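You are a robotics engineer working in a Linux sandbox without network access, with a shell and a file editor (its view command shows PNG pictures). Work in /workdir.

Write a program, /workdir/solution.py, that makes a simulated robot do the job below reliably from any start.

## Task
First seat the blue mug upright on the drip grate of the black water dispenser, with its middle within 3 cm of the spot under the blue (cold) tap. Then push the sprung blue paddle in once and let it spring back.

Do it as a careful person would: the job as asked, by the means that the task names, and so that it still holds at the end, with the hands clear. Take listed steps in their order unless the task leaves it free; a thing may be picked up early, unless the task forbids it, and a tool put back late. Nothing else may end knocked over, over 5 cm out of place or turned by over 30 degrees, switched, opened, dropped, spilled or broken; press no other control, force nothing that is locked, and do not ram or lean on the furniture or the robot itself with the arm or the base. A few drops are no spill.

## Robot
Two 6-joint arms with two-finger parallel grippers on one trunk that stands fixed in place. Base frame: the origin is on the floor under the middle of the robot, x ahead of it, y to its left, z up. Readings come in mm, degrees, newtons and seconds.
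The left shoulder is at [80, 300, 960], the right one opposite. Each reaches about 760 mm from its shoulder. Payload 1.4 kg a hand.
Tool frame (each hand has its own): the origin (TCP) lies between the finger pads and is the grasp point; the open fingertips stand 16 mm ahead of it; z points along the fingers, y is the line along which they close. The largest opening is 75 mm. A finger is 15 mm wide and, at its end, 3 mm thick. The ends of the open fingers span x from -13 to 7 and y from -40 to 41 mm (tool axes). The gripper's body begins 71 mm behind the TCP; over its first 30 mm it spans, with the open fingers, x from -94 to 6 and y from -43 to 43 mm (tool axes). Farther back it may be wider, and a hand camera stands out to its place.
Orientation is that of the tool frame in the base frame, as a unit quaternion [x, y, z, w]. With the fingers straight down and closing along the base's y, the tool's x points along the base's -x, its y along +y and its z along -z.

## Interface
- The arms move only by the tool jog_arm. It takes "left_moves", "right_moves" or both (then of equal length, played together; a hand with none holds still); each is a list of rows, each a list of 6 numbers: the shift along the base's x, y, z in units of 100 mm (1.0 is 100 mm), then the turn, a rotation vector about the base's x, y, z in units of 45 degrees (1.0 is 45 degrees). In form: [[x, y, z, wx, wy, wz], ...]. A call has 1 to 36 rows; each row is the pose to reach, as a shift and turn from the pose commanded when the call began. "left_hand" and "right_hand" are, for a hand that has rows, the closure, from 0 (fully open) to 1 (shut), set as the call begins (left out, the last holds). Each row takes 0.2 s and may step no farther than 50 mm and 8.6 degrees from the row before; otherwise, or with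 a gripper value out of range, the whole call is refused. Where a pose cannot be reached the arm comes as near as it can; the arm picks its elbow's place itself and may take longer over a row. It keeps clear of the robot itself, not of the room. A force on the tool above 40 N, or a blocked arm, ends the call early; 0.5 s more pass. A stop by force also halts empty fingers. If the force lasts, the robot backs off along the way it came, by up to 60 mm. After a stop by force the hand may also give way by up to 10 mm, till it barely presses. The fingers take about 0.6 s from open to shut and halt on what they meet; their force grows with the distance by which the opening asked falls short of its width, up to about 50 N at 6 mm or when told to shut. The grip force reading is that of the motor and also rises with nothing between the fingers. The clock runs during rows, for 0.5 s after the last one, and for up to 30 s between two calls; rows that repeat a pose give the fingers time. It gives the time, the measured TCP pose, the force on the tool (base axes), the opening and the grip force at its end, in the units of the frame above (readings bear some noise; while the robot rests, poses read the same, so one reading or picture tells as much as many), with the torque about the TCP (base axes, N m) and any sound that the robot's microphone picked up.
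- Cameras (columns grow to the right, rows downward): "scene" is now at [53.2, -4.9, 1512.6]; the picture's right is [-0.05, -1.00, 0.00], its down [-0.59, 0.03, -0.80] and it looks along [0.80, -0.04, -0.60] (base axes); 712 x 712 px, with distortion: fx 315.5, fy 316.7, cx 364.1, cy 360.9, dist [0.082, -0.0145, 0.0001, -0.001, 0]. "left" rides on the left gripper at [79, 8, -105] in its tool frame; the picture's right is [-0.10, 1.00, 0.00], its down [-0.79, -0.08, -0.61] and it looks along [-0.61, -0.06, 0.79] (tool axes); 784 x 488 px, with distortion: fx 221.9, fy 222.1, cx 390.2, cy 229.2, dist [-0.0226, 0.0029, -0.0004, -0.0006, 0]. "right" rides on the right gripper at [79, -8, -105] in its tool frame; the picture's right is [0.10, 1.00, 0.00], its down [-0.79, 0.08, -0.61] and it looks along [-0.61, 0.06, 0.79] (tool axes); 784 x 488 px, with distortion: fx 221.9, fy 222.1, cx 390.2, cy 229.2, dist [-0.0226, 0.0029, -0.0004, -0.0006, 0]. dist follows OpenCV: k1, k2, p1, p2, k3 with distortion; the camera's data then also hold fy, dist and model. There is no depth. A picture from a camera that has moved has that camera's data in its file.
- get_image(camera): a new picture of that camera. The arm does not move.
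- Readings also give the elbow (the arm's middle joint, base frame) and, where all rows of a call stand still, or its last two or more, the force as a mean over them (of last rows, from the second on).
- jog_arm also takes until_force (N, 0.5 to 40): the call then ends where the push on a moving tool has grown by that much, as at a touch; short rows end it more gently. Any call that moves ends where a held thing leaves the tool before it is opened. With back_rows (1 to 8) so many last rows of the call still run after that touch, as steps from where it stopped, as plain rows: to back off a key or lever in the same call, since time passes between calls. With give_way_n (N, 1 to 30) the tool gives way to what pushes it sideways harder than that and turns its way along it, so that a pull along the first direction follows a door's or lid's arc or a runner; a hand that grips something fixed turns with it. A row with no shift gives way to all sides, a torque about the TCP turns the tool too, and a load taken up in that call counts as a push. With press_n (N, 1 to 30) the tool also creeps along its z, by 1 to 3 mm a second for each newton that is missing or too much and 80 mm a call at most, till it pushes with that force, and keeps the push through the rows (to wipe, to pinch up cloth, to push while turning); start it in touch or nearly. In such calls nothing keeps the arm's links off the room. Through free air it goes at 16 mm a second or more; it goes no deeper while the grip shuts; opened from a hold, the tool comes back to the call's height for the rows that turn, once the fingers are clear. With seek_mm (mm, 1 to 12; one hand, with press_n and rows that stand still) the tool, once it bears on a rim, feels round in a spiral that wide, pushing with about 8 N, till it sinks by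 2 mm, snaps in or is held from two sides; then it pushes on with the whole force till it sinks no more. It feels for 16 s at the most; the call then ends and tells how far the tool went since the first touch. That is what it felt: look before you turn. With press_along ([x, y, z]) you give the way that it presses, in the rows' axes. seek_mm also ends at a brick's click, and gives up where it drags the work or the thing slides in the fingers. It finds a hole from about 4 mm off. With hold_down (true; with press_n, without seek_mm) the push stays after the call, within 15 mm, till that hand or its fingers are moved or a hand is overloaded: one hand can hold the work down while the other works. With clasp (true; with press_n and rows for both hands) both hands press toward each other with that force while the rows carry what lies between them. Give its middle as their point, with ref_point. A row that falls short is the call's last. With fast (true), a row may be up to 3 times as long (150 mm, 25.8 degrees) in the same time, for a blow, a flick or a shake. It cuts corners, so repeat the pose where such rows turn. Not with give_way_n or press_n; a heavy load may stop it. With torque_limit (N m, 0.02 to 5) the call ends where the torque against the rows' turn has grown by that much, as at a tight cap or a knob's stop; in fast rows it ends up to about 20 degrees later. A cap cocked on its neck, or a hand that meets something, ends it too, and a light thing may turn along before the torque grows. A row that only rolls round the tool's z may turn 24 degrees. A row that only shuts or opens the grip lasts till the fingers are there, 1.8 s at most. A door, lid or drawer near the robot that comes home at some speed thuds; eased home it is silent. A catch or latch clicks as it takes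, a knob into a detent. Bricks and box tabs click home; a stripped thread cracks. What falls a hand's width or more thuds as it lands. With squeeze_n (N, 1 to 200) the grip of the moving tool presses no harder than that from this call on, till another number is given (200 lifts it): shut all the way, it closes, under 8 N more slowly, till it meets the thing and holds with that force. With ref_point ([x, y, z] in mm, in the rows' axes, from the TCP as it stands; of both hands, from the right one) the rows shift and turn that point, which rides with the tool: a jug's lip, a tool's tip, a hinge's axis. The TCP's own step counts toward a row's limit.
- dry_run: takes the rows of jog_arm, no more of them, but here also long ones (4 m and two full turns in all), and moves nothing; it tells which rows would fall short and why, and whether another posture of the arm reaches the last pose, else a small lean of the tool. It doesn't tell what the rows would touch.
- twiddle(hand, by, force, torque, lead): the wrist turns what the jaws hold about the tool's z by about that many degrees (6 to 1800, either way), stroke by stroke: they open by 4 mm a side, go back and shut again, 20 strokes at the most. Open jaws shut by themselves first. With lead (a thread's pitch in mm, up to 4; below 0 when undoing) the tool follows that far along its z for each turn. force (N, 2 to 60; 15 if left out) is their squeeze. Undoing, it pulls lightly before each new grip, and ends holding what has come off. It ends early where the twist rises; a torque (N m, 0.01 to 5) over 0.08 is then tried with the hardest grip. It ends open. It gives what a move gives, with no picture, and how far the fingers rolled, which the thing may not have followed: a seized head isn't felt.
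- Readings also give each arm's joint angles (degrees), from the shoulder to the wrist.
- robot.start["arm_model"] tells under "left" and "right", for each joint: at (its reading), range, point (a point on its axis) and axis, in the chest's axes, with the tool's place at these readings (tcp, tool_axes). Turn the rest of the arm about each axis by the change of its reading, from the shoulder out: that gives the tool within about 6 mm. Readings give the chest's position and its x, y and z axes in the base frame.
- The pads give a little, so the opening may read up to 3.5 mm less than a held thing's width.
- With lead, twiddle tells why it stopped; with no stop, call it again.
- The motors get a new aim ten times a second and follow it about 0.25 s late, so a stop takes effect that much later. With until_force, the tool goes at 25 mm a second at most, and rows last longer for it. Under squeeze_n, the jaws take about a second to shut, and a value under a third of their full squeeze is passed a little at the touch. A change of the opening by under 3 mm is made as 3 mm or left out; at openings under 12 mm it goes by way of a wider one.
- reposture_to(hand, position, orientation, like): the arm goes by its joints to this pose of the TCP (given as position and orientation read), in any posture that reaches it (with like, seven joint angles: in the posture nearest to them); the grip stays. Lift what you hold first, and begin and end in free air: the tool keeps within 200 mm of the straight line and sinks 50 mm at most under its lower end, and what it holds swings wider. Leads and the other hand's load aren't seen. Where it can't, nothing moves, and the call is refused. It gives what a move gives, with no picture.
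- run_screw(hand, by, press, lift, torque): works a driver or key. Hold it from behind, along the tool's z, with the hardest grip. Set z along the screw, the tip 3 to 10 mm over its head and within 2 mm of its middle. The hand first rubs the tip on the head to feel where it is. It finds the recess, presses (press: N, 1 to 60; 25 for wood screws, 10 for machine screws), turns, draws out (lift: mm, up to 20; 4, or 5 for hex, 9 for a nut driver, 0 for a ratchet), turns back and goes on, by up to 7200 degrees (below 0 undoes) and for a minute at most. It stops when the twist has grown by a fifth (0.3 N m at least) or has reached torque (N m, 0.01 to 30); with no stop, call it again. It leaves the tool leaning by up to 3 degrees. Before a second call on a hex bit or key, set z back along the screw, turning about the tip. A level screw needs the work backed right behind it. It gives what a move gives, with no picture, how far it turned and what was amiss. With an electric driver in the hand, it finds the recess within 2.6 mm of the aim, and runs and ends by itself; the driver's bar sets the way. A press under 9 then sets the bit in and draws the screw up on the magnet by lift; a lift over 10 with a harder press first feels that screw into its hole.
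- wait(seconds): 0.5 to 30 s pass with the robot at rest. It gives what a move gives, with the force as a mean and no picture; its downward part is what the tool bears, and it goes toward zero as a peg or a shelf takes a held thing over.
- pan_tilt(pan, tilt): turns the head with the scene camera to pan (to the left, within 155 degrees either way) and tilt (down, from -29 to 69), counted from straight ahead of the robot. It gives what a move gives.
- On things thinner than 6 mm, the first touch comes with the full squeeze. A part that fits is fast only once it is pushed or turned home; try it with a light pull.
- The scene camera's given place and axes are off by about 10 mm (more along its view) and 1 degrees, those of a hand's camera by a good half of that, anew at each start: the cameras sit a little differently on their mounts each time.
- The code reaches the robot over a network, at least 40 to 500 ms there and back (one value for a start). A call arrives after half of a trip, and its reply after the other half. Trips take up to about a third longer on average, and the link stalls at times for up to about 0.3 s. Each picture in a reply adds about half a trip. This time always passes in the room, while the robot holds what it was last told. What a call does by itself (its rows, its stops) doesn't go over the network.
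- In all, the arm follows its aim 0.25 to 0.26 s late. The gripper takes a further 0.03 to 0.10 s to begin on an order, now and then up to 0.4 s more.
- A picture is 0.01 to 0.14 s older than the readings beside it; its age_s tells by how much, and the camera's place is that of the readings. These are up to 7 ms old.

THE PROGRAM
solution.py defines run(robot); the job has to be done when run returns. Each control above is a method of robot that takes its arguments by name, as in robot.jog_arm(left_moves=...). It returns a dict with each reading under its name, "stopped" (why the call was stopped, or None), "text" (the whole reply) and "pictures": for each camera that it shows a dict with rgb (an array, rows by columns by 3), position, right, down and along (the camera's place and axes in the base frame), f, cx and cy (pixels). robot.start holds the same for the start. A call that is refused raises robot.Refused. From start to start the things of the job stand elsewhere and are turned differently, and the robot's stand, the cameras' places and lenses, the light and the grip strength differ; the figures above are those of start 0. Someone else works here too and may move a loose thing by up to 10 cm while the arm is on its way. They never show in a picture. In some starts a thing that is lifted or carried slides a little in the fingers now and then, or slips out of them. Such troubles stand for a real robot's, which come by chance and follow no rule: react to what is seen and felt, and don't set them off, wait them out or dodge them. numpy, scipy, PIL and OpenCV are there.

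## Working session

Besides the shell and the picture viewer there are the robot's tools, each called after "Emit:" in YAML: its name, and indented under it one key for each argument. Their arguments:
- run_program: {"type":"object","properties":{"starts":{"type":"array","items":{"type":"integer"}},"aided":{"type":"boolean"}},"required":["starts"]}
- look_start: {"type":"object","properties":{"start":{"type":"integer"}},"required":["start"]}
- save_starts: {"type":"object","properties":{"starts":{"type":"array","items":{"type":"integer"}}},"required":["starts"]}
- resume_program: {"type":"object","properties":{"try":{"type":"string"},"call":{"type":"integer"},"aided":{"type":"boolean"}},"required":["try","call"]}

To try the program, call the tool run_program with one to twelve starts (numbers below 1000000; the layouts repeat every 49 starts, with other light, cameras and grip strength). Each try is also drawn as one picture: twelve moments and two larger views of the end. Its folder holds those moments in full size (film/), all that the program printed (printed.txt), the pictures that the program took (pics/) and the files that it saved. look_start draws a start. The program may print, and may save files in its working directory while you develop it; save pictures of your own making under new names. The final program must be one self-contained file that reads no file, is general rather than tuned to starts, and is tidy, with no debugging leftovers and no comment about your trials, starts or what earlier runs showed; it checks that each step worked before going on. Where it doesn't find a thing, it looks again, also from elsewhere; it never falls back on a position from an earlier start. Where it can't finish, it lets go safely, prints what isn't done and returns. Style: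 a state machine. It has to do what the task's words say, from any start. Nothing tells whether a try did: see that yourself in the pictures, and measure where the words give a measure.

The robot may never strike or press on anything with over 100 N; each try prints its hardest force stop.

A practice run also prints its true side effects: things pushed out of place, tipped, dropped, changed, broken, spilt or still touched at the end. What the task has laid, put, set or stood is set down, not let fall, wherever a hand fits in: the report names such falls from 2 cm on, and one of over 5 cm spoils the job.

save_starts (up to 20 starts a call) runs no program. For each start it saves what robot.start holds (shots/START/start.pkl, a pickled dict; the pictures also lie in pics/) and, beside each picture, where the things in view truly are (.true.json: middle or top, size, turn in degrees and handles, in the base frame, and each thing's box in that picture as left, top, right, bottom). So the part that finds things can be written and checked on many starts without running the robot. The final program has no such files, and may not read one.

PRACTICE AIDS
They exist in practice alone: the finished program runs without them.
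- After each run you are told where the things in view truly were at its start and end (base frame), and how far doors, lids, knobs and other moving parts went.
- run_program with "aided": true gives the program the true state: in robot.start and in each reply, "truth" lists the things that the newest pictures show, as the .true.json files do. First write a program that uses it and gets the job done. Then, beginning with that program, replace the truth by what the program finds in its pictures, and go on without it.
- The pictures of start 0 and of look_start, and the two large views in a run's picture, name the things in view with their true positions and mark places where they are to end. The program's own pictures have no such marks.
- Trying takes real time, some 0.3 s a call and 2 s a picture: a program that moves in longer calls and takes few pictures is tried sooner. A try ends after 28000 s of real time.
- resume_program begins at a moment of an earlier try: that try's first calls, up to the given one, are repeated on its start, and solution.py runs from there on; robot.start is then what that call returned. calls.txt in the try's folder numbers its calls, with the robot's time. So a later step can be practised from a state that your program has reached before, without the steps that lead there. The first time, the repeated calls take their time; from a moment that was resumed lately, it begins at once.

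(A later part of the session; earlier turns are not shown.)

```bash
cd /workdir && ls runs | tail -5 && wc -l src/*.py && cat src/b_arm.py
```

```text
041_start215
042_start215
043_start215
044_start215
045_start215
  514 src/a_vision.py
  442 src/b_arm.py
  451 src/c_job.py
   62 src/d_debug.py
   26 src/e_exp.py
    3 src/e_slip.py
 1498 total


# -------------------------------------------------------------------------------------- arms

UPPER_ARM, FOREARM, WRIST_LINK, SHOULDER_OFFSET = 264.0, 252.0, 74.0, 20.0
WRIST = np.array([-44.0, 0.0, -167.0])  # where the last two joint axes meet, in the tool frame
FULL_SQUEEZE, LIGHT_SQUEEZE = 200, 4    # newtons; in the light one a pinched handle can pivot
MUG_WEIGHT = 4.2                        # newtons

# Boxes (low corner, high corner) that the hands keep out of.
FAR = 5000
OBSTACLES = np.array([
    ((COUNTER_X, -FAR, -FAR), (FAR, FAR, COUNTER_Z)),  # counter
    ((-55, -FAR, -FAR), (FAR, FAR, 0)),                # drip tray
    ((-52, -FAR, -FAR), (FAR, -69, FAR)),              # right wall of the bay
    ((-52, 173, -FAR), (FAR, FAR, FAR)),               # left wall of the bay
    ((-60, -25, 162), (FAR, 130, FAR)),                # paddles
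    ((-60, -FAR, 290), (FAR, FAR, FAR)),               # head of the dispenser
    ((-80, -FAR, -FAR), (FAR, -155, 11)),              # tray of the coffee machine
    ((-100, -FAR, 240), (FAR, -150, FAR)),             # head of the coffee machine
    ((-60, -FAR, -FAR), (FAR, -540, FAR)),             # pot of stirrers
    ((-72, 275, -FAR), (FAR, FAR, FAR)),               # stacks of lids and cups
    ((-110, 400, -FAR), (FAR, FAR, FAR)),              # rack
], float)


def clearance(poses, opening):
    """The room between the hand and the fixtures, for one pose or for arrays of them."""
    half = opening / 2
    balls = np.array([(0, half + 1, 10, 7), (5, half + 27, -58, 2), (-92, half + 27, -60, 2),
                      (-80, 46, -73, 2), (0, 46, -73, 2), (82, 8, -109, 18), (*WRIST, 55)])
    balls = np.r_[balls, balls * (1, -1, 1, 1)]
    centres = (poses.p[..., None, :] + balls[:, :3] @ np.swapaxes(poses.R, -1, -2))[..., None, :]
    gaps = np.maximum(OBSTACLES[:, 0] - centres, centres - OBSTACLES[:, 1])
    distances = np.linalg.norm(np.maximum(gaps, 0), axis=-1) + np.minimum(gaps.max(-1), 0)
    return (distances.min(-1) - balls[:, 3]).min(-1)


class Interrupted(Exception):
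    """A move ended before its last row."""


class Link:
    """The robot and its latest readings."""

    def __init__(self, robot):
        self.robot, self.readings = robot, dict(robot.start)

    def call(self, control, **arguments):
        reply = getattr(self.robot, control)(**arguments)
        self.readings.update(reply)
        return reply

    def picture(self, camera):
        return self.robot.get_image(camera=camera)["pictures"][camera]

    def tool(self, side):
        return Pose(np.array(self.readings[side + "_position"], float),
                    Rotation.from_quat(self.readings[side + "_orientation"]).as_matrix())


class Lag:
    """How far the command has to lead the pose wanted, because an arm's joints are soft.

    Each joint lags by a steady part, by friction against the way it last turned, and by its give
    under the mug's weight. A Kalman filter learns these three from where the moves end.
    """

    FRICTION = np.array([0.22, 0.75, 0, 0.6, 0.5, 0.3, 0.3])  # degrees
    GIVE = np.array([0.18, 0.18, 0, 0.1, 0.8, 0.8, 0.8])  # degrees per (mm of rise per degree)
    GUESS = np.r_[np.zeros(7), FRICTION, GIVE]
    DOUBT = np.r_[np.full(7, 0.3), 0.45 * FRICTION, 0.25 * GIVE]
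    NOISE = np.repeat((1.0, 0.3), 3)

    def __init__(self, model, trunk):
        self.model, self.trunk = model, trunk
        self.sense = np.zeros(7)
        self.state, self.spread = self.GUESS, np.diag(self.DOUBT ** 2)

    def jacobian(self, angles):
        """The tool's step for one degree of each joint, in columns."""
        link, points, axes = self.trunk, [], []
        for point, axis, change in zip(np.array(self.model["point"]), np.array(self.model["axis"]),
                                       angles - self.model["at"]):
            points.append(link.apply(point))
            axes.append(link.R @ axis)
            link = link @ Pose(point, turn(change * axis)) @ upright(-point, 0)
        levers = link.apply(np.array(self.model["tcp"])) - points
        return np.c_[np.radians(np.cross(axes, levers)), axes].T

    def terms(self, angles, pose, load):
        """The matrix that makes the tool's lag out of the state."""
        jacobian = self.jacobian(angles)
        rise = jacobian[2] + np.radians(np.cross(jacobian[3:].T, PINCH.p[0] * pose.R[:, 2])[:, 2])
        return np.hstack([jacobian, jacobian * self.sense, jacobian * load * rise])

    def leads(self, angles, path, loads):
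        """The lead at each pose of a path but the first, where the joints have these angles."""
        for last, pose, load in zip(path, path[1:], loads[1:]):
            weights = 1 / self.NOISE
            step = np.linalg.lstsq(np.r_[weights[:, None] * self.jacobian(angles), 0.1 * np.eye(7)],
                                   np.r_[weights * pose.minus(last), np.zeros(7)], rcond=None)[0]
            angles = angles + step
            self.sense = np.clip(self.sense + step / 0.06, -1, 1)
            yield self.terms(angles, pose, load) @ self.state

    def thrust(self, angles, newtons):
        """The lead for a push along x, no more aslant than the fingertips' friction holds."""
        levers = self.jacobian(angles)[:3]
        give = (levers * self.GIVE).T / MUG_WEIGHT
        force = np.linalg.solve(levers @ give, X)
        turns = newtons * give @ np.r_[1, np.clip(force[1:] / force[0], -0.4, 0.4)]
        return self.jacobian(angles + turns / 2) @ turns

    def learn(self, terms, lag):
        spread = self.spread + np.diag(0.12 * self.DOUBT ** 2 * terms.any(0))
        gain = spread @ terms.T @ np.linalg.inv(terms @ spread @ terms.T + np.diag(self.NOISE ** 2))
        self.state = np.clip(self.state + gain @ (lag - terms @ self.state),
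                             self.GUESS - 2 * self.DOUBT, self.GUESS + 4 * self.DOUBT)
        self.spread = 0.9 * (spread - gain @ terms @ spread)


def subdivide(poses, stride, angle):
    """A path through the poses in steps of at most `stride` mm and `angle` degrees."""
    path = poses[:1]
    for last, pose in zip(poses, poses[1:]):
        step = pose.minus(last)
        count = int(max(np.linalg.norm(step[:3]) / stride, np.linalg.norm(step[3:]) / angle)) + 1
        path += [last.plus(step * number / count) for number in range(1, count + 1)]
    return path


class Arm:
    """One arm, moved by true poses of its tool in the dispenser's frame.

    `error` leads from the pose read to the true one and comes from the hand's camera. `load` is
    the part of the mug's weight that the hand bears. `adrift` tells, from 0 to 1, how unsure the
    commanded pose is since a move ended early.
    """

    def __init__(self, link, side, frame):
        self.link, self.side, self.frame = link, side, frame
        start = link.robot.start
        model = start["arm_model"][side]
        trunk = frame.inverse() @ Pose(np.array(start["chest position"], float),
                                       np.array(start["chest axes"]).T)
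        column, shoulder = trunk.apply(np.array(model["point"][:2]))
        self.root = np.r_[column[:2], shoulder[2]]
        self.outward = np.sign(model["point"][0][1])
        self.lag, self.load, self.adrift = Lag(model, trunk), 0.0, 0.0
        self.error, self.command = np.zeros(6), self.read()
        self.mount = link.tool(side).inverse() @ camera_pose(start["pictures"][side])
        self.calibrated = self.located = self.parked = False
        self.calibrate(start["pictures"][side])

    def read(self):
        return self.frame.inverse() @ self.link.tool(self.side)

    def pose(self):
        return self.read().plus(self.error)

    def opening(self):
        return self.link.readings[self.side + "_gripper_width"]

    def angles(self):
        return np.array(self.link.readings[self.side + "_joint angles"], float)

    def force(self):
        return np.array(self.link.readings[self.side + "_wrist_force"]) @ self.frame.R

    def slack(self, poses):
        """For poses as read: how far the arm is from straight, and how far within all limits."""
        wrist = poses.p + poses.R @ WRIST - self.root
        radial, along = heading(bearing(wrist)), poses.R[..., 2]
        radius, forward = np.hypot(wrist[..., 0], wrist[..., 1]), np.sum(along * radial, -1)
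        slope = np.arctan2(-along[..., 2], forward)
        out = radius - WRIST_LINK * np.cos(slope) - SHOULDER_OFFSET
        up = wrist[..., 2] + WRIST_LINK * np.sin(slope)
        span = np.hypot(out, up)
        cosine = (span ** 2 + FOREARM ** 2 - UPPER_ARM ** 2) / (2 * span * FOREARM)
        bend = np.degrees(slope + np.arctan2(up, out) - np.arccos(np.clip(cosine, -1, 1)))
        swivel = np.degrees(np.arccos(np.clip(np.hypot(forward, along[..., 2]), 0, 1)))
        spare = UPPER_ARM + FOREARM - span
        return spare, np.min([spare, spare - (swivel - 20) / 5, span - 130, radius - 70,
                              2 * (95 - bend), 2 * (bend + 70), 2 * (78 - swivel)], 0)

    def reach(self, poses):
        """How far true poses lie within the workspace, for one pose or for arrays of them."""
        return self.slack(poses.plus(-self.error))[1]

    def drawn_in(self, command):
        """A commanded pose, moved toward the shoulder if it would pull the arm straight."""
        inward = heading(bearing(self.root - command.apply(WRIST)))
        return command.shifted(max(0, 1 - self.slack(command)[0]) * inward)

    def calibrate(self, picture):
        if not self.calibrated and self.opening() > FULLY_OPEN - 1:
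            mount = find_mount(picture, self.link.tool(self.side))
            if mount:
                self.mount, self.calibrated = mount, True

    def view(self):
        picture = self.link.picture(self.side)
        self.calibrate(picture)
        view = View(picture, self.read(), self.mount, self.error)
        for part in gripper_parts(self.opening()):
            view.hide(self.pose().apply(part))
        return view

    def play(self, commands, stride=45, opening=None, squeeze=FULL_SQUEEZE):
        """Send commanded poses as rows of at most `stride` mm, with a new grip if given."""
        self.parked = False
        commands = subdivide([self.command] + commands, stride, 8.2)[1:]
        for first in range(0, len(commands), 36):
            batch = [self.drawn_in(command) for command in commands[first:first + 36]]
            steps = np.array([command.minus(self.command) for command in batch])
            rows = np.c_[steps[:, :3] @ self.frame.R.T / 100, steps[:, 3:] @ self.frame.R.T / 45]
            arguments = {self.side + "_moves": rows.tolist()}
            if opening is not None:
                arguments[self.side + "_hand"] = 1 - opening / FULLY_OPEN
                arguments["squeeze_n"] = squeeze
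            reply = self.link.call("jog_arm", **arguments)
            if reply["stopped"] or "out of reach" in reply["text"]:
                self.adrift = 1.0
                self.learn()
                raise Interrupted(reply["stopped"] or f"the {self.side} hand fell short")
            self.command = batch[-1]
        if np.linalg.norm(commands[-1].p - self.command.p) > 12:
            raise Interrupted(f"too far for the {self.side} hand")

    def follow(self, poses, stride, opening=None, load=None, learn=True):
        """Go through true poses at `stride` mm a row, with a new opening and load if given."""
        path = subdivide([self.pose()] + poses, stride, 7)
        loads = np.linspace(self.load, self.load if load is None else load, len(path))
        self.load = loads[-1]
        self.play([pose.plus(-self.error).plus(lead) for pose, lead
                   in zip(path[1:], self.lag.leads(self.angles(), path, loads))], opening=opening)
        if learn:
            self.learn()

    def learn(self):
        """From where the hand came to rest, learn the lag and, if adrift, the commanded pose."""
        terms = self.lag.terms(self.angles(), self.pose(), self.load)
        likely = self.read().plus(terms @ self.lag.state)
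        self.command = self.command.plus(self.adrift * likely.minus(self.command))
        self.adrift *= 0.75
        self.lag.learn(terms, self.command.minus(self.read()))

    def settle(self, pose, tolerance=2.5, tries=3):
        """Take up what the hand has stayed short of the pose."""
        for _ in range(tries):
            if np.linalg.norm(pose.minus(self.pose())) > tolerance:
                self.follow([pose], 8)

    def grip(self, opening, squeeze=FULL_SQUEEZE):
        self.play([self.command] * 3, opening=opening, squeeze=squeeze)

    def rest(self):
        """Ease the command to where the hand is, so that it neither bears nor presses."""
        self.load = 0.0
        self.play([self.read()], 8)

    def eased(self, pose):
        """For a pose in free air, the nearest one that is well within reach and has room."""
        pull, swing, nod = grid(range(0, 121, 10), range(-48, 49, 4), range(-20, 21, 10)).T
        poses = Pose(pose.p + pull[:, None] * heading(bearing(self.root - pose.p)),
                     pointing(bearing(pose.R[:, 1]) - 90 + swing, min(dip(pose), 40) + nod))
        ease = np.minimum(self.reach(poses), 10) + np.minimum(clearance(poses, FULLY_OPEN), 10)
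        best = np.argmin(pull + abs(swing) + 2 * abs(nod) - 3 * ease)
        return Pose(poses.p[best], poses.R[best])

    def aloft(self, pose):
        """The nearest pose from which the hand passes above the mug and before the machines."""
        x, y, z = pose.p
        return self.eased(Pose(np.array([min(x, -200), y, max(z, 115)]), pose.R))

    def travel(self, pose, opening=FULLY_OPEN):
        """Take the empty hand from one pose in free air to another."""
        self.follow([self.aloft(self.pose()), self.aloft(pose), self.eased(pose)], 35, opening)

    def back_off(self, distance):
        """Draw the fingers straight back, level, from what they were at."""
        pose = self.pose()
        self.follow([self.eased(pose.shifted(-distance * heading(bearing(pose.R[:, 2]))))], 15)

    def park(self):
        """Rest the hand near its shoulder, out of the other's way and of the head's sight."""
        if self.parked:
            return
        for swing in (30, 15, 0, -15, -30):
            yaw = self.outward * swing - bearing(self.frame.R[:, 0])
            pose = Pose(np.r_[self.root[:2], 115] + 290 * heading(yaw), pointing(yaw, 40))
            if pose.p[0] < COUNTER_X - 20:
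                break
        self.travel(pose)
        self.parked = True


# ---------------------------------------------------------------------------------- planning

PINCH = Pose(np.array([52.0, 0.0, 52.0]), pointing(180.0, 17.0))  # the tool in the mug's frame
TIP_PINCH = PINCH.shifted(22 * X)  # reaches farther, but is fit only to slide the mug
HANDLE_WIDTHS = (7.0, 19.0)  # openings at which the fingers hold the handle
LOOSE = 36.0                 # an opening that frees the handle and fits before the bay
TURN_CENTRE = 24.0           # pushed at the bar, a mug turns about a point so far beyond its axis
TOLERANCE = 30.0             # of the mug's middle from the spot under the tap
PUSH_POINT = np.array([PADDLE_X, 0.0, 184.0])
PUSH_LEVER = PADDLE_HINGE[2] - PUSH_POINT[2]
PUSH_DEPTH = PUSH_LEVER * np.radians(PADDLE_SWING + 0.5)
PUSH_FORCES = (18, 27, 38)   # newtons
PUSH_TIME = 5.0              # seconds after which the push is ended, lest the mug run over

# A push that turns the mug; `path` gives, for a mug's pose, the tool poses and the mug after them.
Sweep = namedtuple("Sweep", "arm angle path")


def merit(arm, poses, opening):
    """How comfortably the arm takes poses; below zero it can't."""
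    return np.minimum(arm.reach(poses) - 2, clearance(poses, opening) - 4)


def pinch_opening(mug):
    return FULLY_OPEN if clearance(mug @ PINCH, FULLY_OPEN) > 8 else LOOSE


def pinch_merit(arm, mug):
    return merit(arm, mug @ PINCH, LOOSE)


def off_spot(mug):
    """How far the mug's middle, taken with or without the handle, is from the spot."""
    return max(np.hypot(*mug.p[:2]), np.hypot(*mug.apply(MUG_MIDDLE)[:2]))


def plan_seat(arm):
    """The merit and the pose of the best place on the grate for a mug that this arm holds."""
    def rate(mug):
        hand = mug @ PINCH
        return min(merit(arm, hand, LOOSE), merit(arm, hand.shifted(20 * Z), LOOSE), 14,
                   0.5 * (TOLERANCE + 6 - off_spot(mug))) - 0.1 * off_spot(mug)

    seats = [upright((x, y, 0), 180 + yaw)
             for x, y, yaw in grid(range(-16, 12, 2), range(-9, 13, 3), range(-35, 36, 5))]
    best = max(seats, key=rate)
    return rate(best), best


def plan_handover(giver, takers):
    """A place on the counter that the arm holding the mug and one of the takers both reach."""
    places = [upright((-145, y, COUNTER_Z), 180 + yaw)
              for y, yaw in grid(range(-400, 301, 20), range(-30, 31, 10))]
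    return max(places, key=lambda mug: min(giver.reach((mug @ PINCH).shifted(25 * Z)),
                                           max(taker.reach(mug @ PINCH) for taker in takers)))


def touching(points, axes, sense):
    """Tool poses that put the side of the shut fingers to the points; the first stands off."""
    places = points + axes @ (0, 8 * sense, 6)
    places[0] += 14 * sense * axes[0, :, 1]
    return Pose(places, axes)


def bar_path(angle, inward, height, slants, pitch, mug):
    """The tool poses that push the handle's bar round by an angle, and the mug after them.

    The slant of the fingers against the handle's plane goes from the first of `slants` to the
    second. The bar follows a spiral that closes by `inward` per unit of arc, and faster while
    the slant is so steep that the fingers would slide off.
    """
    sense = np.sign(angle)
    yaws = bearing(mug.R[:, 0]) + np.linspace(0, angle, 13)
    slants = np.linspace(*slants, len(yaws))
    radius, outward = BAR[0] + TURN_CENTRE, heading(yaws)
    inward = np.maximum(inward, 0.25 * np.tan(np.radians(np.minimum(slants, 90) - 12)))
    drift = inward[:, None] * outward * radius * np.radians(abs(yaws[1] - yaws[0]))
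    centres = mug.p - TURN_CENTRE * outward[0] - np.cumsum(drift, 0) + (drift + drift[0]) / 2
    axes = pointing(yaws + 180 + sense * slants, pitch)
    return (touching(centres + radius * outward + height * Z, axes, sense),
            upright(centres[-1] + TURN_CENTRE * outward[-1], yaws[-1]))


def wall_path(angle, ahead, pitch, mug):
    """The tool poses that roll the mug round along the fingers, and the mug after them.

    They touch the wall by the angle `ahead` before the handle and push aslant, as far as friction
    allows; the mug goes 2.5 mm aside for each degree that it turns.
    """
    sense, yaw = np.sign(angle), bearing(mug.R[:, 0])
    inward = yaw + 180 + sense * ahead
    stroke = np.linspace(0, 3 * abs(angle), 13)[:, None] * heading(inward - 42 * sense)
    axes = pointing(np.full(len(stroke), inward + 73 * sense), pitch)
    return (touching(mug.p - MUG_RADIUS * heading(inward) + 48 * Z + stroke, axes, sense),
            upright(mug.p + 2.5 * abs(angle) * heading(inward - 30 * sense), yaw + angle))


def bar_sweeps(away):
    """Angles, paths and costs of sweeps at the bar of a handle turned so far from the front."""
    for rest, (inward, height), first, last, pitch in product(
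            (-100, -70, -45, -30, -15, 0, 15, 30, 45, 70, 100),
            ((0.12, 56), (0.25, 56), (0.45, 56), (0.12, 68)),
            (35, 50, 65, 78, 90, 104), (5, 20, 35), (14, 22, 30)):
        angle = away - rest
        if 20 <= abs(angle) <= 125 and abs(rest) <= max(abs(away) - 15, 15):
            yield (angle, partial(bar_path, angle, inward, height, (first, last), pitch),
                   0.25 * abs(rest) + 0.3 * abs(first - 40) + 0.1 * abs(last - 20) + height)


def wall_sweeps(away):
    """Angles, paths and costs of sweeps at the wall, for a mug whose bar is out of reach."""
    angle = np.copysign(25, away)
    for ahead, pitch in product(range(42, 100, 4), (9, 14, 22, 30)):
        yield angle, partial(wall_path, angle, ahead, pitch), ahead - pitch


def plan_sweep(arms, takers, mug):
    """The sweep after which one of the takers best pinches the handle, or None if none helps."""
    best_score, best = -np.inf, None
    for sweeps in (bar_sweeps, wall_sweeps):
        for arm, (angle, path, cost) in product(arms, sweeps(wrap(180 - bearing(mug.R[:, 0])))):
            poses, after = path(mug)
            ease = merit(arm, poses, 0).min()
            if ease > -10 and after.p[0] > min(mug.p[0], COUNTER_X + MUG_RADIUS):
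                taker = max(min(pinch_merit(a, after), 25) + 4 * (a is arm) for a in takers)
                score = (2 * min(ease, 14) + 4 * min(ease, 0) + taker - cost
                         - 0.01 * (after.p[0] + 140) ** 2)
                if score > best_score:
                    best_score, best = score, Sweep(arm, angle, path)
        if best:
            break
    return best


def plan_push(arm):
    """The merit and the pose of the best way for this arm to touch the cold paddle."""
    def rate(pose):
        slant = np.linalg.norm(pose.R[:, 2] - pointing(0.0, -8.0)[:, 2])
        return min(arm.reach(pose.shifted(30 * X)), 25) - 20 * slant

    touches = [Pose(PUSH_POINT - axes @ FINGERTIP, axes)
               for axes in pointing(*grid(range(-40, 41, 5), (-14, -8, 0, 8)).T)]
    best = max(touches, key=rate)
    return rate(best) - 0.3 * abs(bearing(PUSH_POINT - arm.root)), best
```

```bash
cd /workdir && sed -n 1,520p src/c_job.py
```

```text
# ----------------------------------------------------------------------------- state machine

HAND_DOUBT = (5.0, 2.0)  # how much a hand's error changes from one posture to the next


class GiveUp(Exception):
    """The job can't be finished."""


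class Job:
    """Each state is a method that does one step, checks it, and returns the next state."""

    VISITS = 14  # how often a state may be entered

    def __init__(self, robot):
        self.link = Link(robot)
        self.frame = self.head_error = None
        self.arms, self.takers, self.arm = [], [], None
        self.seats = {}   # for each arm, the merit and the pose of its best place on the grate
        self.mug = self.sweep = self.target = self.touch = self.retreat = None
        self.held = None  # the mug's pose in the tool frame while it is held
        self.width = 0.0  # the opening at which it was last seen to sit well
        self.placings = 0
        self.seated = self.touched = self.pushed = False

    def run(self):
        state, visits = self.survey, Counter()
        try:
            while state:
                visits[state] += 1
                if visits[state] > self.VISITS:
                    raise GiveUp(f"no progress at the step '{state.__name__}'")
                try:
                    state = state()
                except Interrupted as stop:
                    print(f"Move interrupted ({stop}).")
                    state = self.recover
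            print("Done: the mug stands under the cold tap, and the paddle was pushed once.")
        except (GiveUp, self.link.robot.Refused) as reason:
            self.stand_down()
            left = [text for text, done in (("seating the mug", self.seated),
                                            ("pushing the paddle", self.pushed)) if not done]
            print(f"Not done: {' and '.join(left) or 'the last check'} ({reason}).")

    # States

    def survey(self):
        """Find the dispenser, turning the head if need be, and draw both hands in."""
        for picture in self.head_pictures():
            found = find_dispenser(picture)
            if found:
                self.frame, self.head_error = found
                self.arms = [Arm(self.link, side, self.frame) for side in ("left", "right")]
                self.seats = {arm: plan_seat(arm) for arm in self.arms}
                for self.arm in self.arms:
                    self.arm.park()
                return self.search
        raise GiveUp("the dispenser is not in sight")

    def search(self):
        """Find the mug with the head's camera or, failing that, with the hands' cameras."""
        self.arm.park()
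        for picture in self.head_pictures():
            self.mug = self.spot_mug(picture)
            if self.mug:
                return self.decide
        for arm in self.arms:
            self.take(arm)
            view = self.locate(arm)
            self.mug = find_mug(view, HAND_DOUBT)
            if self.mug:
                return self.decide
        self.seated = False
        raise GiveUp("no upright mug is in sight")

    def decide(self):
        """Choose what the mug needs next, and the arm for it."""
        self.seated = self.in_place()
        if self.seated:
            return self.finish if self.touched else self.aim
        for takers in (self.seaters(), self.arms):
            self.takers = takers
            ease = {arm: min(pinch_merit(arm, self.mug), 16) for arm in takers}
            able = [arm for arm in takers if ease[arm] > 0 or self.mug.p[2] > COUNTER_Z / 2]
            if able:
                self.take(max(able, key=lambda a: ease[a] + self.seats[a][0] + 4 * (a is self.arm)))
                return self.grasp
            self.sweep = plan_sweep(self.arms, takers, self.mug)
            if self.sweep:
                after = self.sweep.path(self.mug)[1]
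                if abs(self.sweep.angle) > 45 or max(pinch_merit(a, after) for a in takers) > 5 \
                        or takers is self.arms:
                    self.take(self.sweep.arm)
                    return self.turn_mug
        if not self.arm.parked:
            return self.search
        raise GiveUp("the mug's handle is out of reach")

    def turn_mug(self):
        """Push the handle round with the side of the shut fingers."""
        arm = self.arm

        def beside(back):
            path = self.sweep.path(self.mug)[0]
            return Pose(path.p[0] - back * path.R[0, :, 2], path.R[0])

        arm.travel(beside(55), opening=0)
        if not self.mug_stayed(25):
            return self.look_again
        self.sweep = plan_sweep([arm], self.takers, self.mug)
        if not self.sweep:
            return self.look_again
        arm.follow([arm.eased(beside(40)), beside(0)], 10)
        if not self.mug_stayed(15):
            return self.look_again
        path, self.mug = self.sweep.path(self.mug)
        poses = [Pose(*pose) for pose in zip(*path)]
        free = poses[-1].shifted(10 * np.sign(self.sweep.angle) * poses[-1].R[:, 1])
        arm.follow(poses + [poses[-1], free], 8)
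        arm.follow([arm.eased(free.shifted(15 * Z - 60 * free.R[:, 2]))], 15)
        arm.grip(FULLY_OPEN)
        return self.decide if self.see_handle() else self.search

    def grasp(self):
        """Bring the open fingers round the handle, by sight, and pinch it."""
        arm, opening = self.arm, pinch_opening(self.mug)
        nearly_seated = off_spot(self.mug) < TOLERANCE + 15
        pinch = TIP_PINCH if nearly_seated else PINCH
        before = arm.eased(self.mug @ PINCH.plus(np.array([60, 0, 30, 0, -6, 0])))
        if np.linalg.norm(before.p - arm.pose().p) < 70:
            arm.follow([before], 20, opening)
        else:
            arm.travel(before, opening)
        if not self.mug_stayed(25):
            return self.look_again
        arm.follow([arm.eased(self.mug @ pinch.shifted(35 * X)),
                    self.mug @ pinch.shifted(8 * X)], 12)
        for _ in range(2):
            if not self.mug_stayed(12):
                return self.look_again
            arm.settle(self.mug @ pinch)
        arm.grip(0)
        if not self.holding():
            arm.grip(LOOSE)
            return self.look_again
        self.held, self.width = arm.pose().inverse() @ self.mug, arm.opening()
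        return self.slide if nearly_seated else self.lift

    def lift(self):
        """Raise the mug just clear of what it stands on, and choose where it goes."""
        arm = self.arm
        raised = self.mug.shifted(14 * Z)
        arm.follow([self.hand_for(raised)], 2.5, load=1.0)
        if not (self.bring(raised) and self.check_hold()):
            return self.recover
        if arm in self.seaters():
            self.target = plan_seat(arm)[1]
        else:
            self.target = plan_handover(arm, self.seaters())
        return self.carry

    def carry(self):
        """Carry the mug low along the counter and, if it is to be seated, over the tray's edge."""
        above = self.target.shifted(18 * Z)
        if self.mug.p[2] < COUNTER_Z / 2:
            lane = Pose(np.array([-135, self.mug.p[1], COUNTER_Z + 16]), self.mug.R)
            ahead = Pose(np.array([-125, above.p[1], COUNTER_Z + 16]), above.R)
            if not (self.bring(lane) and self.bring(ahead) and self.check_hold()):
                return self.recover
            if self.target.p[2] > COUNTER_Z / 2:
                if not self.bring(Pose(np.r_[-105, above.p[1:]], above.R)):
                    return self.recover
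        if not (self.bring(above, 65) and self.check_hold()):
            return self.recover
        return self.set_down

    def set_down(self):
        """Lower the mug onto its place, let go, and look where it stands."""
        self.arm.follow([self.hand_for(self.target)], 2.5, load=0.0, learn=False)
        if not self.check_hold():
            return self.recover
        self.unhand()
        self.placings += 1
        return self.look_again

    def slide(self):
        """Slide the mug the last bit along the grate, let go, and look where it stands."""
        self.target = Pose(-MUG_MIDDLE[0] / 2 * self.mug.R[:, 0], self.mug.R)
        self.arm.follow([self.hand_for(self.target)], 2.5, learn=False)
        self.unhand()
        self.placings += 1
        return self.look_again

    def look_again(self):
        """Draw the empty hand back from the mug and see where the mug is now."""
        arm = self.arm
        arm.back_off(60)
        pose = arm.pose()
        yaw = bearing(pose.R[:, 2])
        arm.follow([arm.eased(Pose(pose.p - 30 * heading(yaw) + 35 * Z, pointing(yaw, 25)))], 25,
                   FULLY_OPEN)
        return self.decide if self.see_handle() else self.search

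    def recover(self):
        """After a slip or a stop: set down what is still held, and start over from what is seen."""
        self.let_go()
        return self.look_again if self.mug and self.arm.pose().p[0] > -260 else self.search

    def aim(self):
        """Bring the shut fingertips just before the cold paddle, by sight."""
        self.take(max(self.arms, key=lambda a: plan_push(a)[0] + 5 * (a is self.arm)))
        arm, self.touch = self.arm, plan_push(self.arm)[1]
        arm.travel(self.touch.shifted(-75 * X))
        if self.see_paddle() is None:
            self.locate(arm)
            return self.aim
        self.mug = self.spot_mug(self.link.picture("scene")) or self.mug
        if off_spot(self.mug) > TOLERANCE:
            return self.search
        near = self.touch.shifted(-14 * X)
        arm.follow([self.touch.shifted(-45 * X), near], 12, opening=0)
        self.see_paddle()
        arm.settle(near, 3)
        arm.follow([self.touch.shifted(-6 * X)], 3)
        return self.push

    def push(self):
        """Push the paddle in with one quick stroke, as water runs; harder if it stays short."""
        arm = self.arm
        at_rest = self.see_paddle(0, 3) or 0.0
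        contact = arm.command.shifted((self.touch.p - arm.pose().p) * X)
        strokes = [contact.shifted(PUSH_DEPTH * X).plus(arm.lag.thrust(arm.angles(), newtons))
                   for newtons in PUSH_FORCES]
        self.touched, self.retreat = True, contact.shifted(-8 * X)
        deadline = self.link.readings["t"] + PUSH_TIME
        for stroke in strokes:
            stop = ""
            try:
                arm.play([stroke], np.linalg.norm(stroke.p - contact.p) / 6)
            except Interrupted as reason:
                stop = str(reason)
            at_stop = "force" in stop or "thud" in self.link.readings["text"]
            felt = np.degrees((arm.pose().apply(FINGERTIP) - PUSH_POINT)[0] / PUSH_LEVER)
            seen = self.see_paddle(np.clip(felt - 1, 0, PADDLE_SWING), 3)
            short = PADDLE_SWING - (felt - 1.5 if seen is None else seen - at_rest)
            self.pushed = self.pushed or at_stop or short < 2.5
            if stop or at_stop or short < 1 or self.link.readings["t"] > deadline:
                break
        return self.release

    def release(self):
        """Draw the fingers back and see the paddle return."""
        arm = self.arm
        arm.play([self.retreat], min(45, 1 + np.linalg.norm(self.retreat.p - arm.command.p) / 4))
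        angle = self.see_paddle(0, 4) or 0.0
        arm.follow([self.touch.shifted(-75 * X)], 15)
        if angle > PADDLE_SWING / 2 and (self.see_paddle(angle, 4) or 0.0) > PADDLE_SWING / 2:
            raise GiveUp("the paddle did not spring back")
        return self.search

    def finish(self):
        """Take the hands away."""
        self.arm.park()
        if not self.pushed:
            raise GiveUp("the paddle was not seen to go all the way in")
        return None

    # Seeing

    def head_pictures(self):
        """Pictures from the head: first as it stands, then turned to other sides."""
        yield self.link.picture("scene")
        for pan, tilt in ((0, 35), (-25, 38), (25, 38), (-55, 35), (55, 35), (0, 20)):
            self.link.call("pan_tilt", pan=pan, tilt=tilt)
            yield self.link.picture("scene")

    def spot_mug(self, picture):
        """The standing mug in a picture from the head, or None."""
        view = View(picture, self.frame.inverse() @ camera_pose(picture), error=self.head_error)
        centre_on_paddles(view, 16)
        match_scene(view, (5, 1), (6, 3, 2))
        return find_mug(view, (1, 0.1))

    def locate(self, arm):
        """Face the bay with the hand's camera to learn where the hand truly is."""
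        middle = PADDLE_MIDDLE + COLD_TO_HOT / 2
        yaw = np.clip(bearing(middle - arm.root), -30, 30)
        for distance, aside, pitch in ((230, 0, 22), (230, 35, 25), (230, -35, 25), (190, 0, 10)):
            place = np.r_[middle[:2], 115] - distance * heading(yaw)
            arm.travel(Pose(place, pointing(yaw + aside, pitch)))
            view = arm.view()
            centre_on_paddles(view, 60)
            share = match_scene(view, (20, 3), (14, 10, 7, 5, 3, 2)).share
            if agrees(share["cold"]) and agrees(share["hot"]):
                arm.error, arm.located = view.error, True
                self.seats[arm] = plan_seat(arm)
                return view
        raise GiveUp(f"the {arm.side} hand's camera does not find the paddles")

    def see_mug(self, doubt=10):
        """Look for the standing mug with the working hand's camera, near where it last was."""
        view = self.arm.view()
        centre_on_paddles(view, 16)
        mug = find_mug(view, HAND_DOUBT, self.mug, doubt)
        if mug:
            self.mug, self.arm.error = mug, view.error
        return mug is not None

    def see_handle(self):
        """Whether the mug is seen with its handle toward the hand, which shows its turn well."""
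        if not self.see_mug():
            return False
        return abs(bearing((self.mug.inverse() @ self.arm.pose() @ self.arm.mount).p)) < 40

    def mug_stayed(self, distance):
        """Whether the mug is seen about where it was. From close by, its handle may not show."""
        before = self.mug
        if not self.see_mug(distance / 6) or np.linalg.norm(self.mug.p - before.p) > distance:
            return False
        if abs(self.mug.minus(before)[5]) > 12:
            self.mug = Pose(self.mug.p, before.R)
        return True

    def check_hold(self):
        """See how the mug sits in the fingers, and whether it can be carried on like that."""
        arm = self.arm
        view = arm.view()
        mug = find_held_mug(view, arm.pose() @ self.held)
        if not mug:
            return False
        arm.error = view.error
        self.held, self.width = arm.pose().inverse() @ mug, arm.opening()
        return lean(PINCH @ self.held) < 9

    def see_paddle(self, angle=0.0, doubt=0.0):
        """The cold paddle's angle as the working hand's camera shows it, or None."""
        view = self.arm.view()
        if not doubt:
            centre_on_paddles(view, 24)
        match = match_scene(view, HAND_DOUBT, (12, 8, 5, 3, 2), swing=angle, swing_doubt=doubt)
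        if not (agrees(match.share["cold"], 0.15) and agrees(match.share["hot"], 0.15)):
            return None
        self.arm.error = view.error
        return match.paddle_angle

    def in_place(self):
        """Whether the mug is seated; before the push, with a margin that shrinks with each try."""
        margin = 0 if self.touched else max(3, 10 - 2 * self.placings)
        return off_spot(self.mug) < TOLERANCE - margin

    # Handling

    def seaters(self):
        """The arms that are fit to set the mug on the grate."""
        best = max(rating for rating, _ in self.seats.values())
        return [arm for arm in self.arms if self.seats[arm][0] >= min(5, best - 2)]

    def take(self, arm):
        """Make this the working arm, with the other one out of the way."""
        if arm is not self.arm:
            self.arm.park()
            self.arm = arm
        if not arm.located:
            self.locate(arm)

    def holding(self):
        return HANDLE_WIDTHS[0] < self.arm.opening() < HANDLE_WIDTHS[1]

    def still_held(self, pose):
        """Look at the mug if the fingers have given, or the hand has risen above its pose."""
        arm = self.arm
        steady = abs(arm.opening() - self.width) < 0.7 and arm.pose().p[2] < pose.p[2] + 7
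        return self.holding() and (steady or self.check_hold())

    def hand_for(self, mug):
        """The tool pose that holds the mug like this, or leaning where the camera needs room."""
        hand = mug @ self.held.inverse()
        leaning = mug.plus(np.r_[0, 0, 0, max(0, 9 - dip(hand)) * hand.R[:, 1]])
        return leaning.shifted(0.6 * lean(leaning) * Z) @ self.held.inverse()

    def bring(self, mug, leg=110):
        """Move the held mug to a pose in legs, taking up the sag; whether it got there."""
        arm, start, goal = self.arm, self.arm.pose(), self.hand_for(mug)
        step = goal.minus(start)
        legs = int(np.linalg.norm(step[:3]) / leg) + 1
        for number in range(1, legs + 1):
            pose = start.plus(step * number / legs)
            for _ in range(3):
                if np.linalg.norm(pose.minus(arm.pose())) > 4.5:
                    arm.follow([pose], 22, learn=False)
                    if not self.still_held(pose):
                        return False
                    arm.learn()
            if np.linalg.norm(pose.p - arm.pose().p) > 10:
                return False
        return True

    def roll_upright(self, place):
        """Stand the held mug's toe at its place, loosen the pinch, and roll it onto its foot."""
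        arm = self.arm
        shift = place.apply(TOE) - (arm.pose() @ self.held).apply(TOE)
        arm.play([arm.command.shifted(shift * (1, 1, 0))], 8)
        shift = place.apply(TOE) - (arm.pose() @ self.held).apply(TOE)
        hand = arm.pose().shifted(shift)
        arm.follow([hand], 4, load=0.0, learn=False)
        mug = hand @ self.held
        if lean(mug) > 5:
            pivot = HANDLE[np.argmin(np.linalg.norm(self.held.apply(HANDLE), axis=1))]
            toe, own = upright(TOE, 0), self.held.apply(pivot)
            roll = subdivide([mug @ toe, place @ toe], 45, 3)
            axes = pointing(bearing(hand.R[:, 2]), np.linspace(dip(hand), dip(PINCH), len(roll)))
            arm.grip(0, LIGHT_SQUEEZE)
            arm.follow([Pose(stage.apply(pivot - TOE) - R @ own, R)
                        for stage, R in zip(roll, axes)], 8, learn=False)

    def let_go(self):
        """Free the working hand: a mug in it goes onto the nearest level place."""
        if self.held and self.holding():
            self.check_hold()
            mug = self.arm.pose() @ self.held
            x, y, z = mug.apply(TOE)
            if x > TRAY_X + TRAY_RADIUS and z > COUNTER_Z / 2:
                toe = (38, np.clip(y, -15, 15), 0)
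            else:
                toe = (np.interp(lean(mug), (45, 60), (-108, -130)), y, COUNTER_Z)
            self.roll_upright(upright(toe, bearing(mug.R[:, 1]) - 90) @ upright(-TOE, 0))
        if self.held:
            self.unhand()

    def unhand(self):
        """Open the fingers once they neither bear nor press."""
        self.arm.rest()
        self.mug, self.held = self.arm.pose() @ self.held, None
        self.arm.grip(LOOSE)

    def stand_down(self):
        """Let go and take the hand away, as far as the robot allows."""
        if self.arm:
            try:
                self.let_go()
                if not self.arm.parked:
                    self.arm.back_off(50)
                self.arm.park()
            except (Interrupted, self.link.robot.Refused) as stop:
                print(f"The hand could not be taken away ({stop}).")


def run(robot):
    Job(robot).run()
```

```bash
cd /workdir && cat src/d_debug.py && cat mk.sh && cat dev/pu.py && cat dev/l3.sh && sed -n 1,110p src/a_vision.py
```

```text
# ---- development wrapper
import pickle as _pk, time as _tm
np.set_printoptions(precision=1, suppress=True, linewidth=200)
_L=open('log.txt','w'); _J=[]; _N=[0]
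def _log(*a): print(f"[{_J[0].link.readings['t']:.1f}]",*a,file=_L,flush=True)
_T={};_M=[]
def _truth(o):
    for t in o.get('truth',[]) or []: _T[t['name']]=t
def _tm_():
    if 'mug' not in _T or 'cold water drip grate' not in _T: return ''
    _truth(_J[0].link.readings) if _T.get('last')=='move' else None
    g=_T['cold water drip grate'];F=upright(g['top'],g['yaw']+90);m=_T['mug'];a=wrap(m['yaw']-g['yaw']-90)
    c=F.inverse().apply(np.array(m['centre']))-19*heading(a)
    return f"| true {c[:2]} z{m['foot_top_z'][0]-g['top'][2]:.0f} a{a:.0f} tilt{m['tilt']} pad{_T['cold water paddle']['now']}"
def _m(m): return 'None' if m is None else f"{m.p} a{bearing(m.R[:,0]):.0f} lean{lean(m):.1f}"
def _wrap(cls,name,after=None,before=None):
    f=getattr(cls,name)
    def g(s,*a,**k):
        if before: before(s,*a,**k)
        r=f(s,*a,**k)
        if after: after(s,r,*a,**k)
        return r
    g.__name__=name;setattr(cls,name,g)
for _n in [n for n in 'survey search decide turn_mug grasp lift carry insert set_down look_again recover aim push release finish slide'.split() if hasattr(Job,n)]:
    _wrap(Job,_n,before=lambda s,n=_n:_log('STATE',n,s.arm and s.arm.side,(s.sweep.path.args if n=='turn_mug' else _m(s.target) if n=='carry' else ''),_tm_()))
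_wrap(Job,'see_mug',lambda s,r,*a:_log(' see',r,_m(s.mug),'e',s.arm.error,_tm_()))
_wrap(Job,'locate',lambda s,r,a:_log(' locate',a.side,a.error,a.calibrated))
_wrap(Job,'check_hold',lambda s,r:_log(' hold',r,_m(s.arm.pose()@s.held),'inhand',(PINCH@s.held).minus(upright((0,0,0),0)),'e',s.arm.error,_tm_()))
_wrap(Job,'see_paddle',lambda s,r,*a:_log(' paddle',r and round(r,1),'tip',s.arm.pose().apply(FINGERTIP)-PUSH_POINT,'F',s.arm.force(),'e',s.arm.error,_tm_()[-8:]))
def _played(s,r,c,*a,**k):
    _T['last']='move';p=s.pose()
    _M.append((s.side,s.link.readings[s.side+'_joint angles'],tuple(s.frame@s.command),tuple(s.link.tool(s.side)),bool(_J[0].held),s.link.readings['t']));_pk.dump((s.link.robot.start['arm_model'],_M),open('moves.pkl','wb'))
    _log('   mv',s.side[0],len(c),p.p,f"y{bearing(p.R[:,2]):.0f} p{np.degrees(np.arcsin(-p.R[2,2])):.0f} reach{s.reach(p):.0f} clr{clearance(p,s.opening()):.0f}",'cmd',s.command.minus(s.read())[:3],'F',s.force(),'w',s.opening(),_tm_() if _J[0].held else '')
_wrap(Arm,'play',_played)
_wrap(Arm,'follow',lambda s,r,p,*a,**k:_log('      miss',p[-1].minus(s.pose())))
def _called(s,r,c,**k):
    x=[l for l in r['text'].split('\n') if not l.startswith(('t:','left_','right_','chest','head','stops so')) and 'allow a turn' not in l]
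    if x or r['stopped']: _log('  !!',r['stopped'],x)
_wrap(Link,'call',_called)
def _pic(s,camera):
    o=s.robot.get_image(camera=camera);_truth(o);_T['last']='pic';_T['pic']=o['pictures'][camera];return o['pictures'][camera]
Link.picture=_pic
_ms=match_scene
def match_scene(view,doubt,reaches,mug=None,*a,**k):
    e0=view.error.copy();r=_ms(view,doubt,reaches,mug,*a,**k)
    if _J[0].frame is None: return r
    _N[0]+=1
    _pk.dump(dict(pic=_T['pic'],carrier=tuple(view.carrier),mount=tuple(view.mount),e0=e0,e=view.error,vis=np.packbits(view.visible>.5),mug0=mug and tuple(mug),mug=r.mug and tuple(r.mug),held=bool(_J[0].held),doubt=doubt,reaches=reaches,a=a,k=k,T={n:_T.get(n) for n in('mug','cold water drip grate','cold water paddle')}),open(f'fit{_N[0]:03d}.pkl','wb'))
    im=np.ascontiguousarray((255*(view.smooth/255)**.7).astype(np.uint8)[...,::-1])
    th={'paddle':Pose(PADDLE_HINGE,turn(-r.paddle_angle*Y))}
    if r.mug: th['mug']=r.mug
    for e in scene_edges(view,th).values():
        q,f,s=view.trace(e,3)
        for u,f1,s1 in zip(view.project(e.points),f,s): cv2.circle(im,tuple(int(x) for x in np.round(u)),1,(0,255,0) if f1 else (0,0,255) if s1 else (0,255,255),-1)
    cv2.imwrite(f'dbg{_N[0]:03d}.jpg',im if im.shape[0]>600 else im[::-1,::-1])
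    _log('   fit',_N[0],' '.join(f'{n}{a:.2f}/{b:.2f}' for n,(a,b) in r.share.items()));return r
def run(robot):
    for c in ('left','right'):
        if c not in robot.start['pictures']: robot.start['pictures'][c]=robot.get_image(camera=c)['pictures'][c]
    j=Job(robot);_J.append(j);_truth(robot.start);t=_tm.process_time();j.run();_log('END',_m(j.mug),_tm_(),'cpu',round(_tm.process_time()-t))
cd /workdir; cat src/a_vision.py src/b_arm.py src/c_job.py > solution.py; [ "$1" = final ] || cat src/d_debug.py >> solution.py; python3 -m py_compile solution.py
import sys,glob,re,numpy as np
for pre in sys.argv[1:]:
  for r in sorted(glob.glob(f'/workdir/runs/{pre}*')):
    s=open(r+'/log.txt').read()
    if 'STATE push' not in s: continue
    s=s[s.index('STATE push'):]; side=s[11]; s=s[:s.find('STATE search')]
    o=[];c=''
    for l in s.split('\n'):
        v=lambda k:','.join(str(int(round(float(x)))) for x in re.search(k+r' \[(.*?)\]',l).group(1).split())
        if ' mv ' in l: c=v('cmd')
        if '!!' in l: o.append('!'+l[l.index('!!')+2:][:60])
        if 'STATE release' in l: break
        if ' paddle ' in l: o.append(f"{l.split()[2]}° F{v('F').split(',')[0]}"+(f" c{c}" if c else '')+(f" t{v('tip')}" if c and len(sys.argv)==2 else ''))
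    print(r[-3:],side,' | '.join(o))
grep -v miss /workdir/runs/$1/log.txt | grep -v ' fit ' | tail -n +${2:-8} | sed 's/cmd.*F/F/; s/pad-0.0//; s/lean0.0//; s/np.float64//; s/  */ /g' | cut -c1-190
"""Seat the blue mug under the cold tap of the water dispenser, then push the blue paddle once.

The mug is wider than the grip, so it is carried by its handle. The side of the shut fingers
first turns it on the counter until the handle faces the robot. A nearly level hand then pinches
the handle, sets the mug on the grate and, once the mug is seen to be in place, pushes the paddle.

Lengths are in mm and angles in degrees. Places are in the dispenser's frame: its origin is the
spot on the grate under the cold tap, x points into the dispenser, y to the left and z up. Every
picture is matched with the outlines of the dispenser, which corrects the pose read for its camera.
"""
from collections import Counter, namedtuple
from functools import partial
from itertools import product

import cv2
import numpy as np
from scipy.ndimage import map_coordinates
from scipy.optimize import least_squares
from scipy.spatial.transform import Rotation

# ---------------------------------------------------------------------------------- geometry

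X, Y, Z = np.eye(3)


def turn(vector):
    """The rotation matrix of a rotation vector."""
    return Rotation.from_rotvec(vector, degrees=True).as_matrix()


def heading(angle):
    """Level unit vectors in the given directions."""
    angle = np.radians(angle)
    return np.stack([np.cos(angle), np.sin(angle), np.zeros_like(angle)], -1)


def bearing(vector):
    """The direction of vectors as seen from above."""
    return np.degrees(np.arctan2(vector[..., 1], vector[..., 0]))


def wrap(angle):
    return (angle + 180) % 360 - 180


def grid(*axes):
    """All combinations of the axes' values, one to a row."""
    return np.stack(np.meshgrid(*axes, indexing="ij"), -1).reshape(-1, len(axes)).astype(float)


def pointing(yaw, pitch):
    """Tool axes for fingers that point along yaw, dip by pitch and close sideways."""
    yaw, pitch = np.broadcast_arrays(yaw, np.radians(pitch))
    along = heading(yaw) * np.cos(pitch)[..., None] - Z * np.sin(pitch)[..., None]
    across = heading(yaw + 90.0)
    return np.stack([np.cross(across, along), across, along], -1)


class Pose(namedtuple("Pose", "p R")):
    """A position, and the axes of a frame there as the columns of a matrix."""

    def apply(self, points):
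        return points @ self.R.T + self.p

    def __matmul__(self, other):
        return Pose(self.apply(other.p), self.R @ other.R)

    def inverse(self):
        return Pose(-self.p @ self.R, self.R.T)

    def shifted(self, shift):
        return Pose(self.p + shift, self.R)

    def plus(self, step):
        """This pose after a step: a shift, and a rotation vector about its own origin."""
        return Pose(self.p + step[:3], turn(step[3:]) @ self.R)

    def minus(self, other):
        """The step that leads from the other pose to this one."""
        rotation = Rotation.from_matrix(self.R @ other.R.T)
        return np.r_[self.p - other.p, rotation.as_rotvec(degrees=True)]


def upright(position, yaw):
    return Pose(np.array(position, float), turn(yaw * Z))


def lean(pose):
    return np.degrees(np.arccos(np.clip(pose.R[2, 2], -1, 1)))


def dip(tool):
    """How far the fingers point below level."""
    return np.degrees(np.arcsin(np.clip(-tool.R[2, 2], -1, 1)))


def rounded_box(low, high, radius):
    """Points whose convex hull is a box with rounded edges."""
    ball = grid(*[(-1, -0.4, 0.4, 1)] * 3)
    ball = np.r_[ball / np.linalg.norm(ball, axis=1)[:, None], np.eye(3), -np.eye(3)]
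    corners = grid(*zip(np.add(low, radius), np.subtract(high, radius)))
    return (corners[:, None] + radius * ball).reshape(-1, 3)


# ------------------------------------------------------------------------ shapes of the things

COUNTER_Z, COUNTER_X, NOSE_RADIUS = -40.0, -213.5, 21.7
TRAY_X, TRAY_RADIUS = -57.0, 12.0
PADDLE_X, PADDLE_LENGTH, PADDLE_SWING = -59.0, 116.0, 9.0
PADDLE_MIDDLE = np.array([-54.0, 0.0, 223.6])
```

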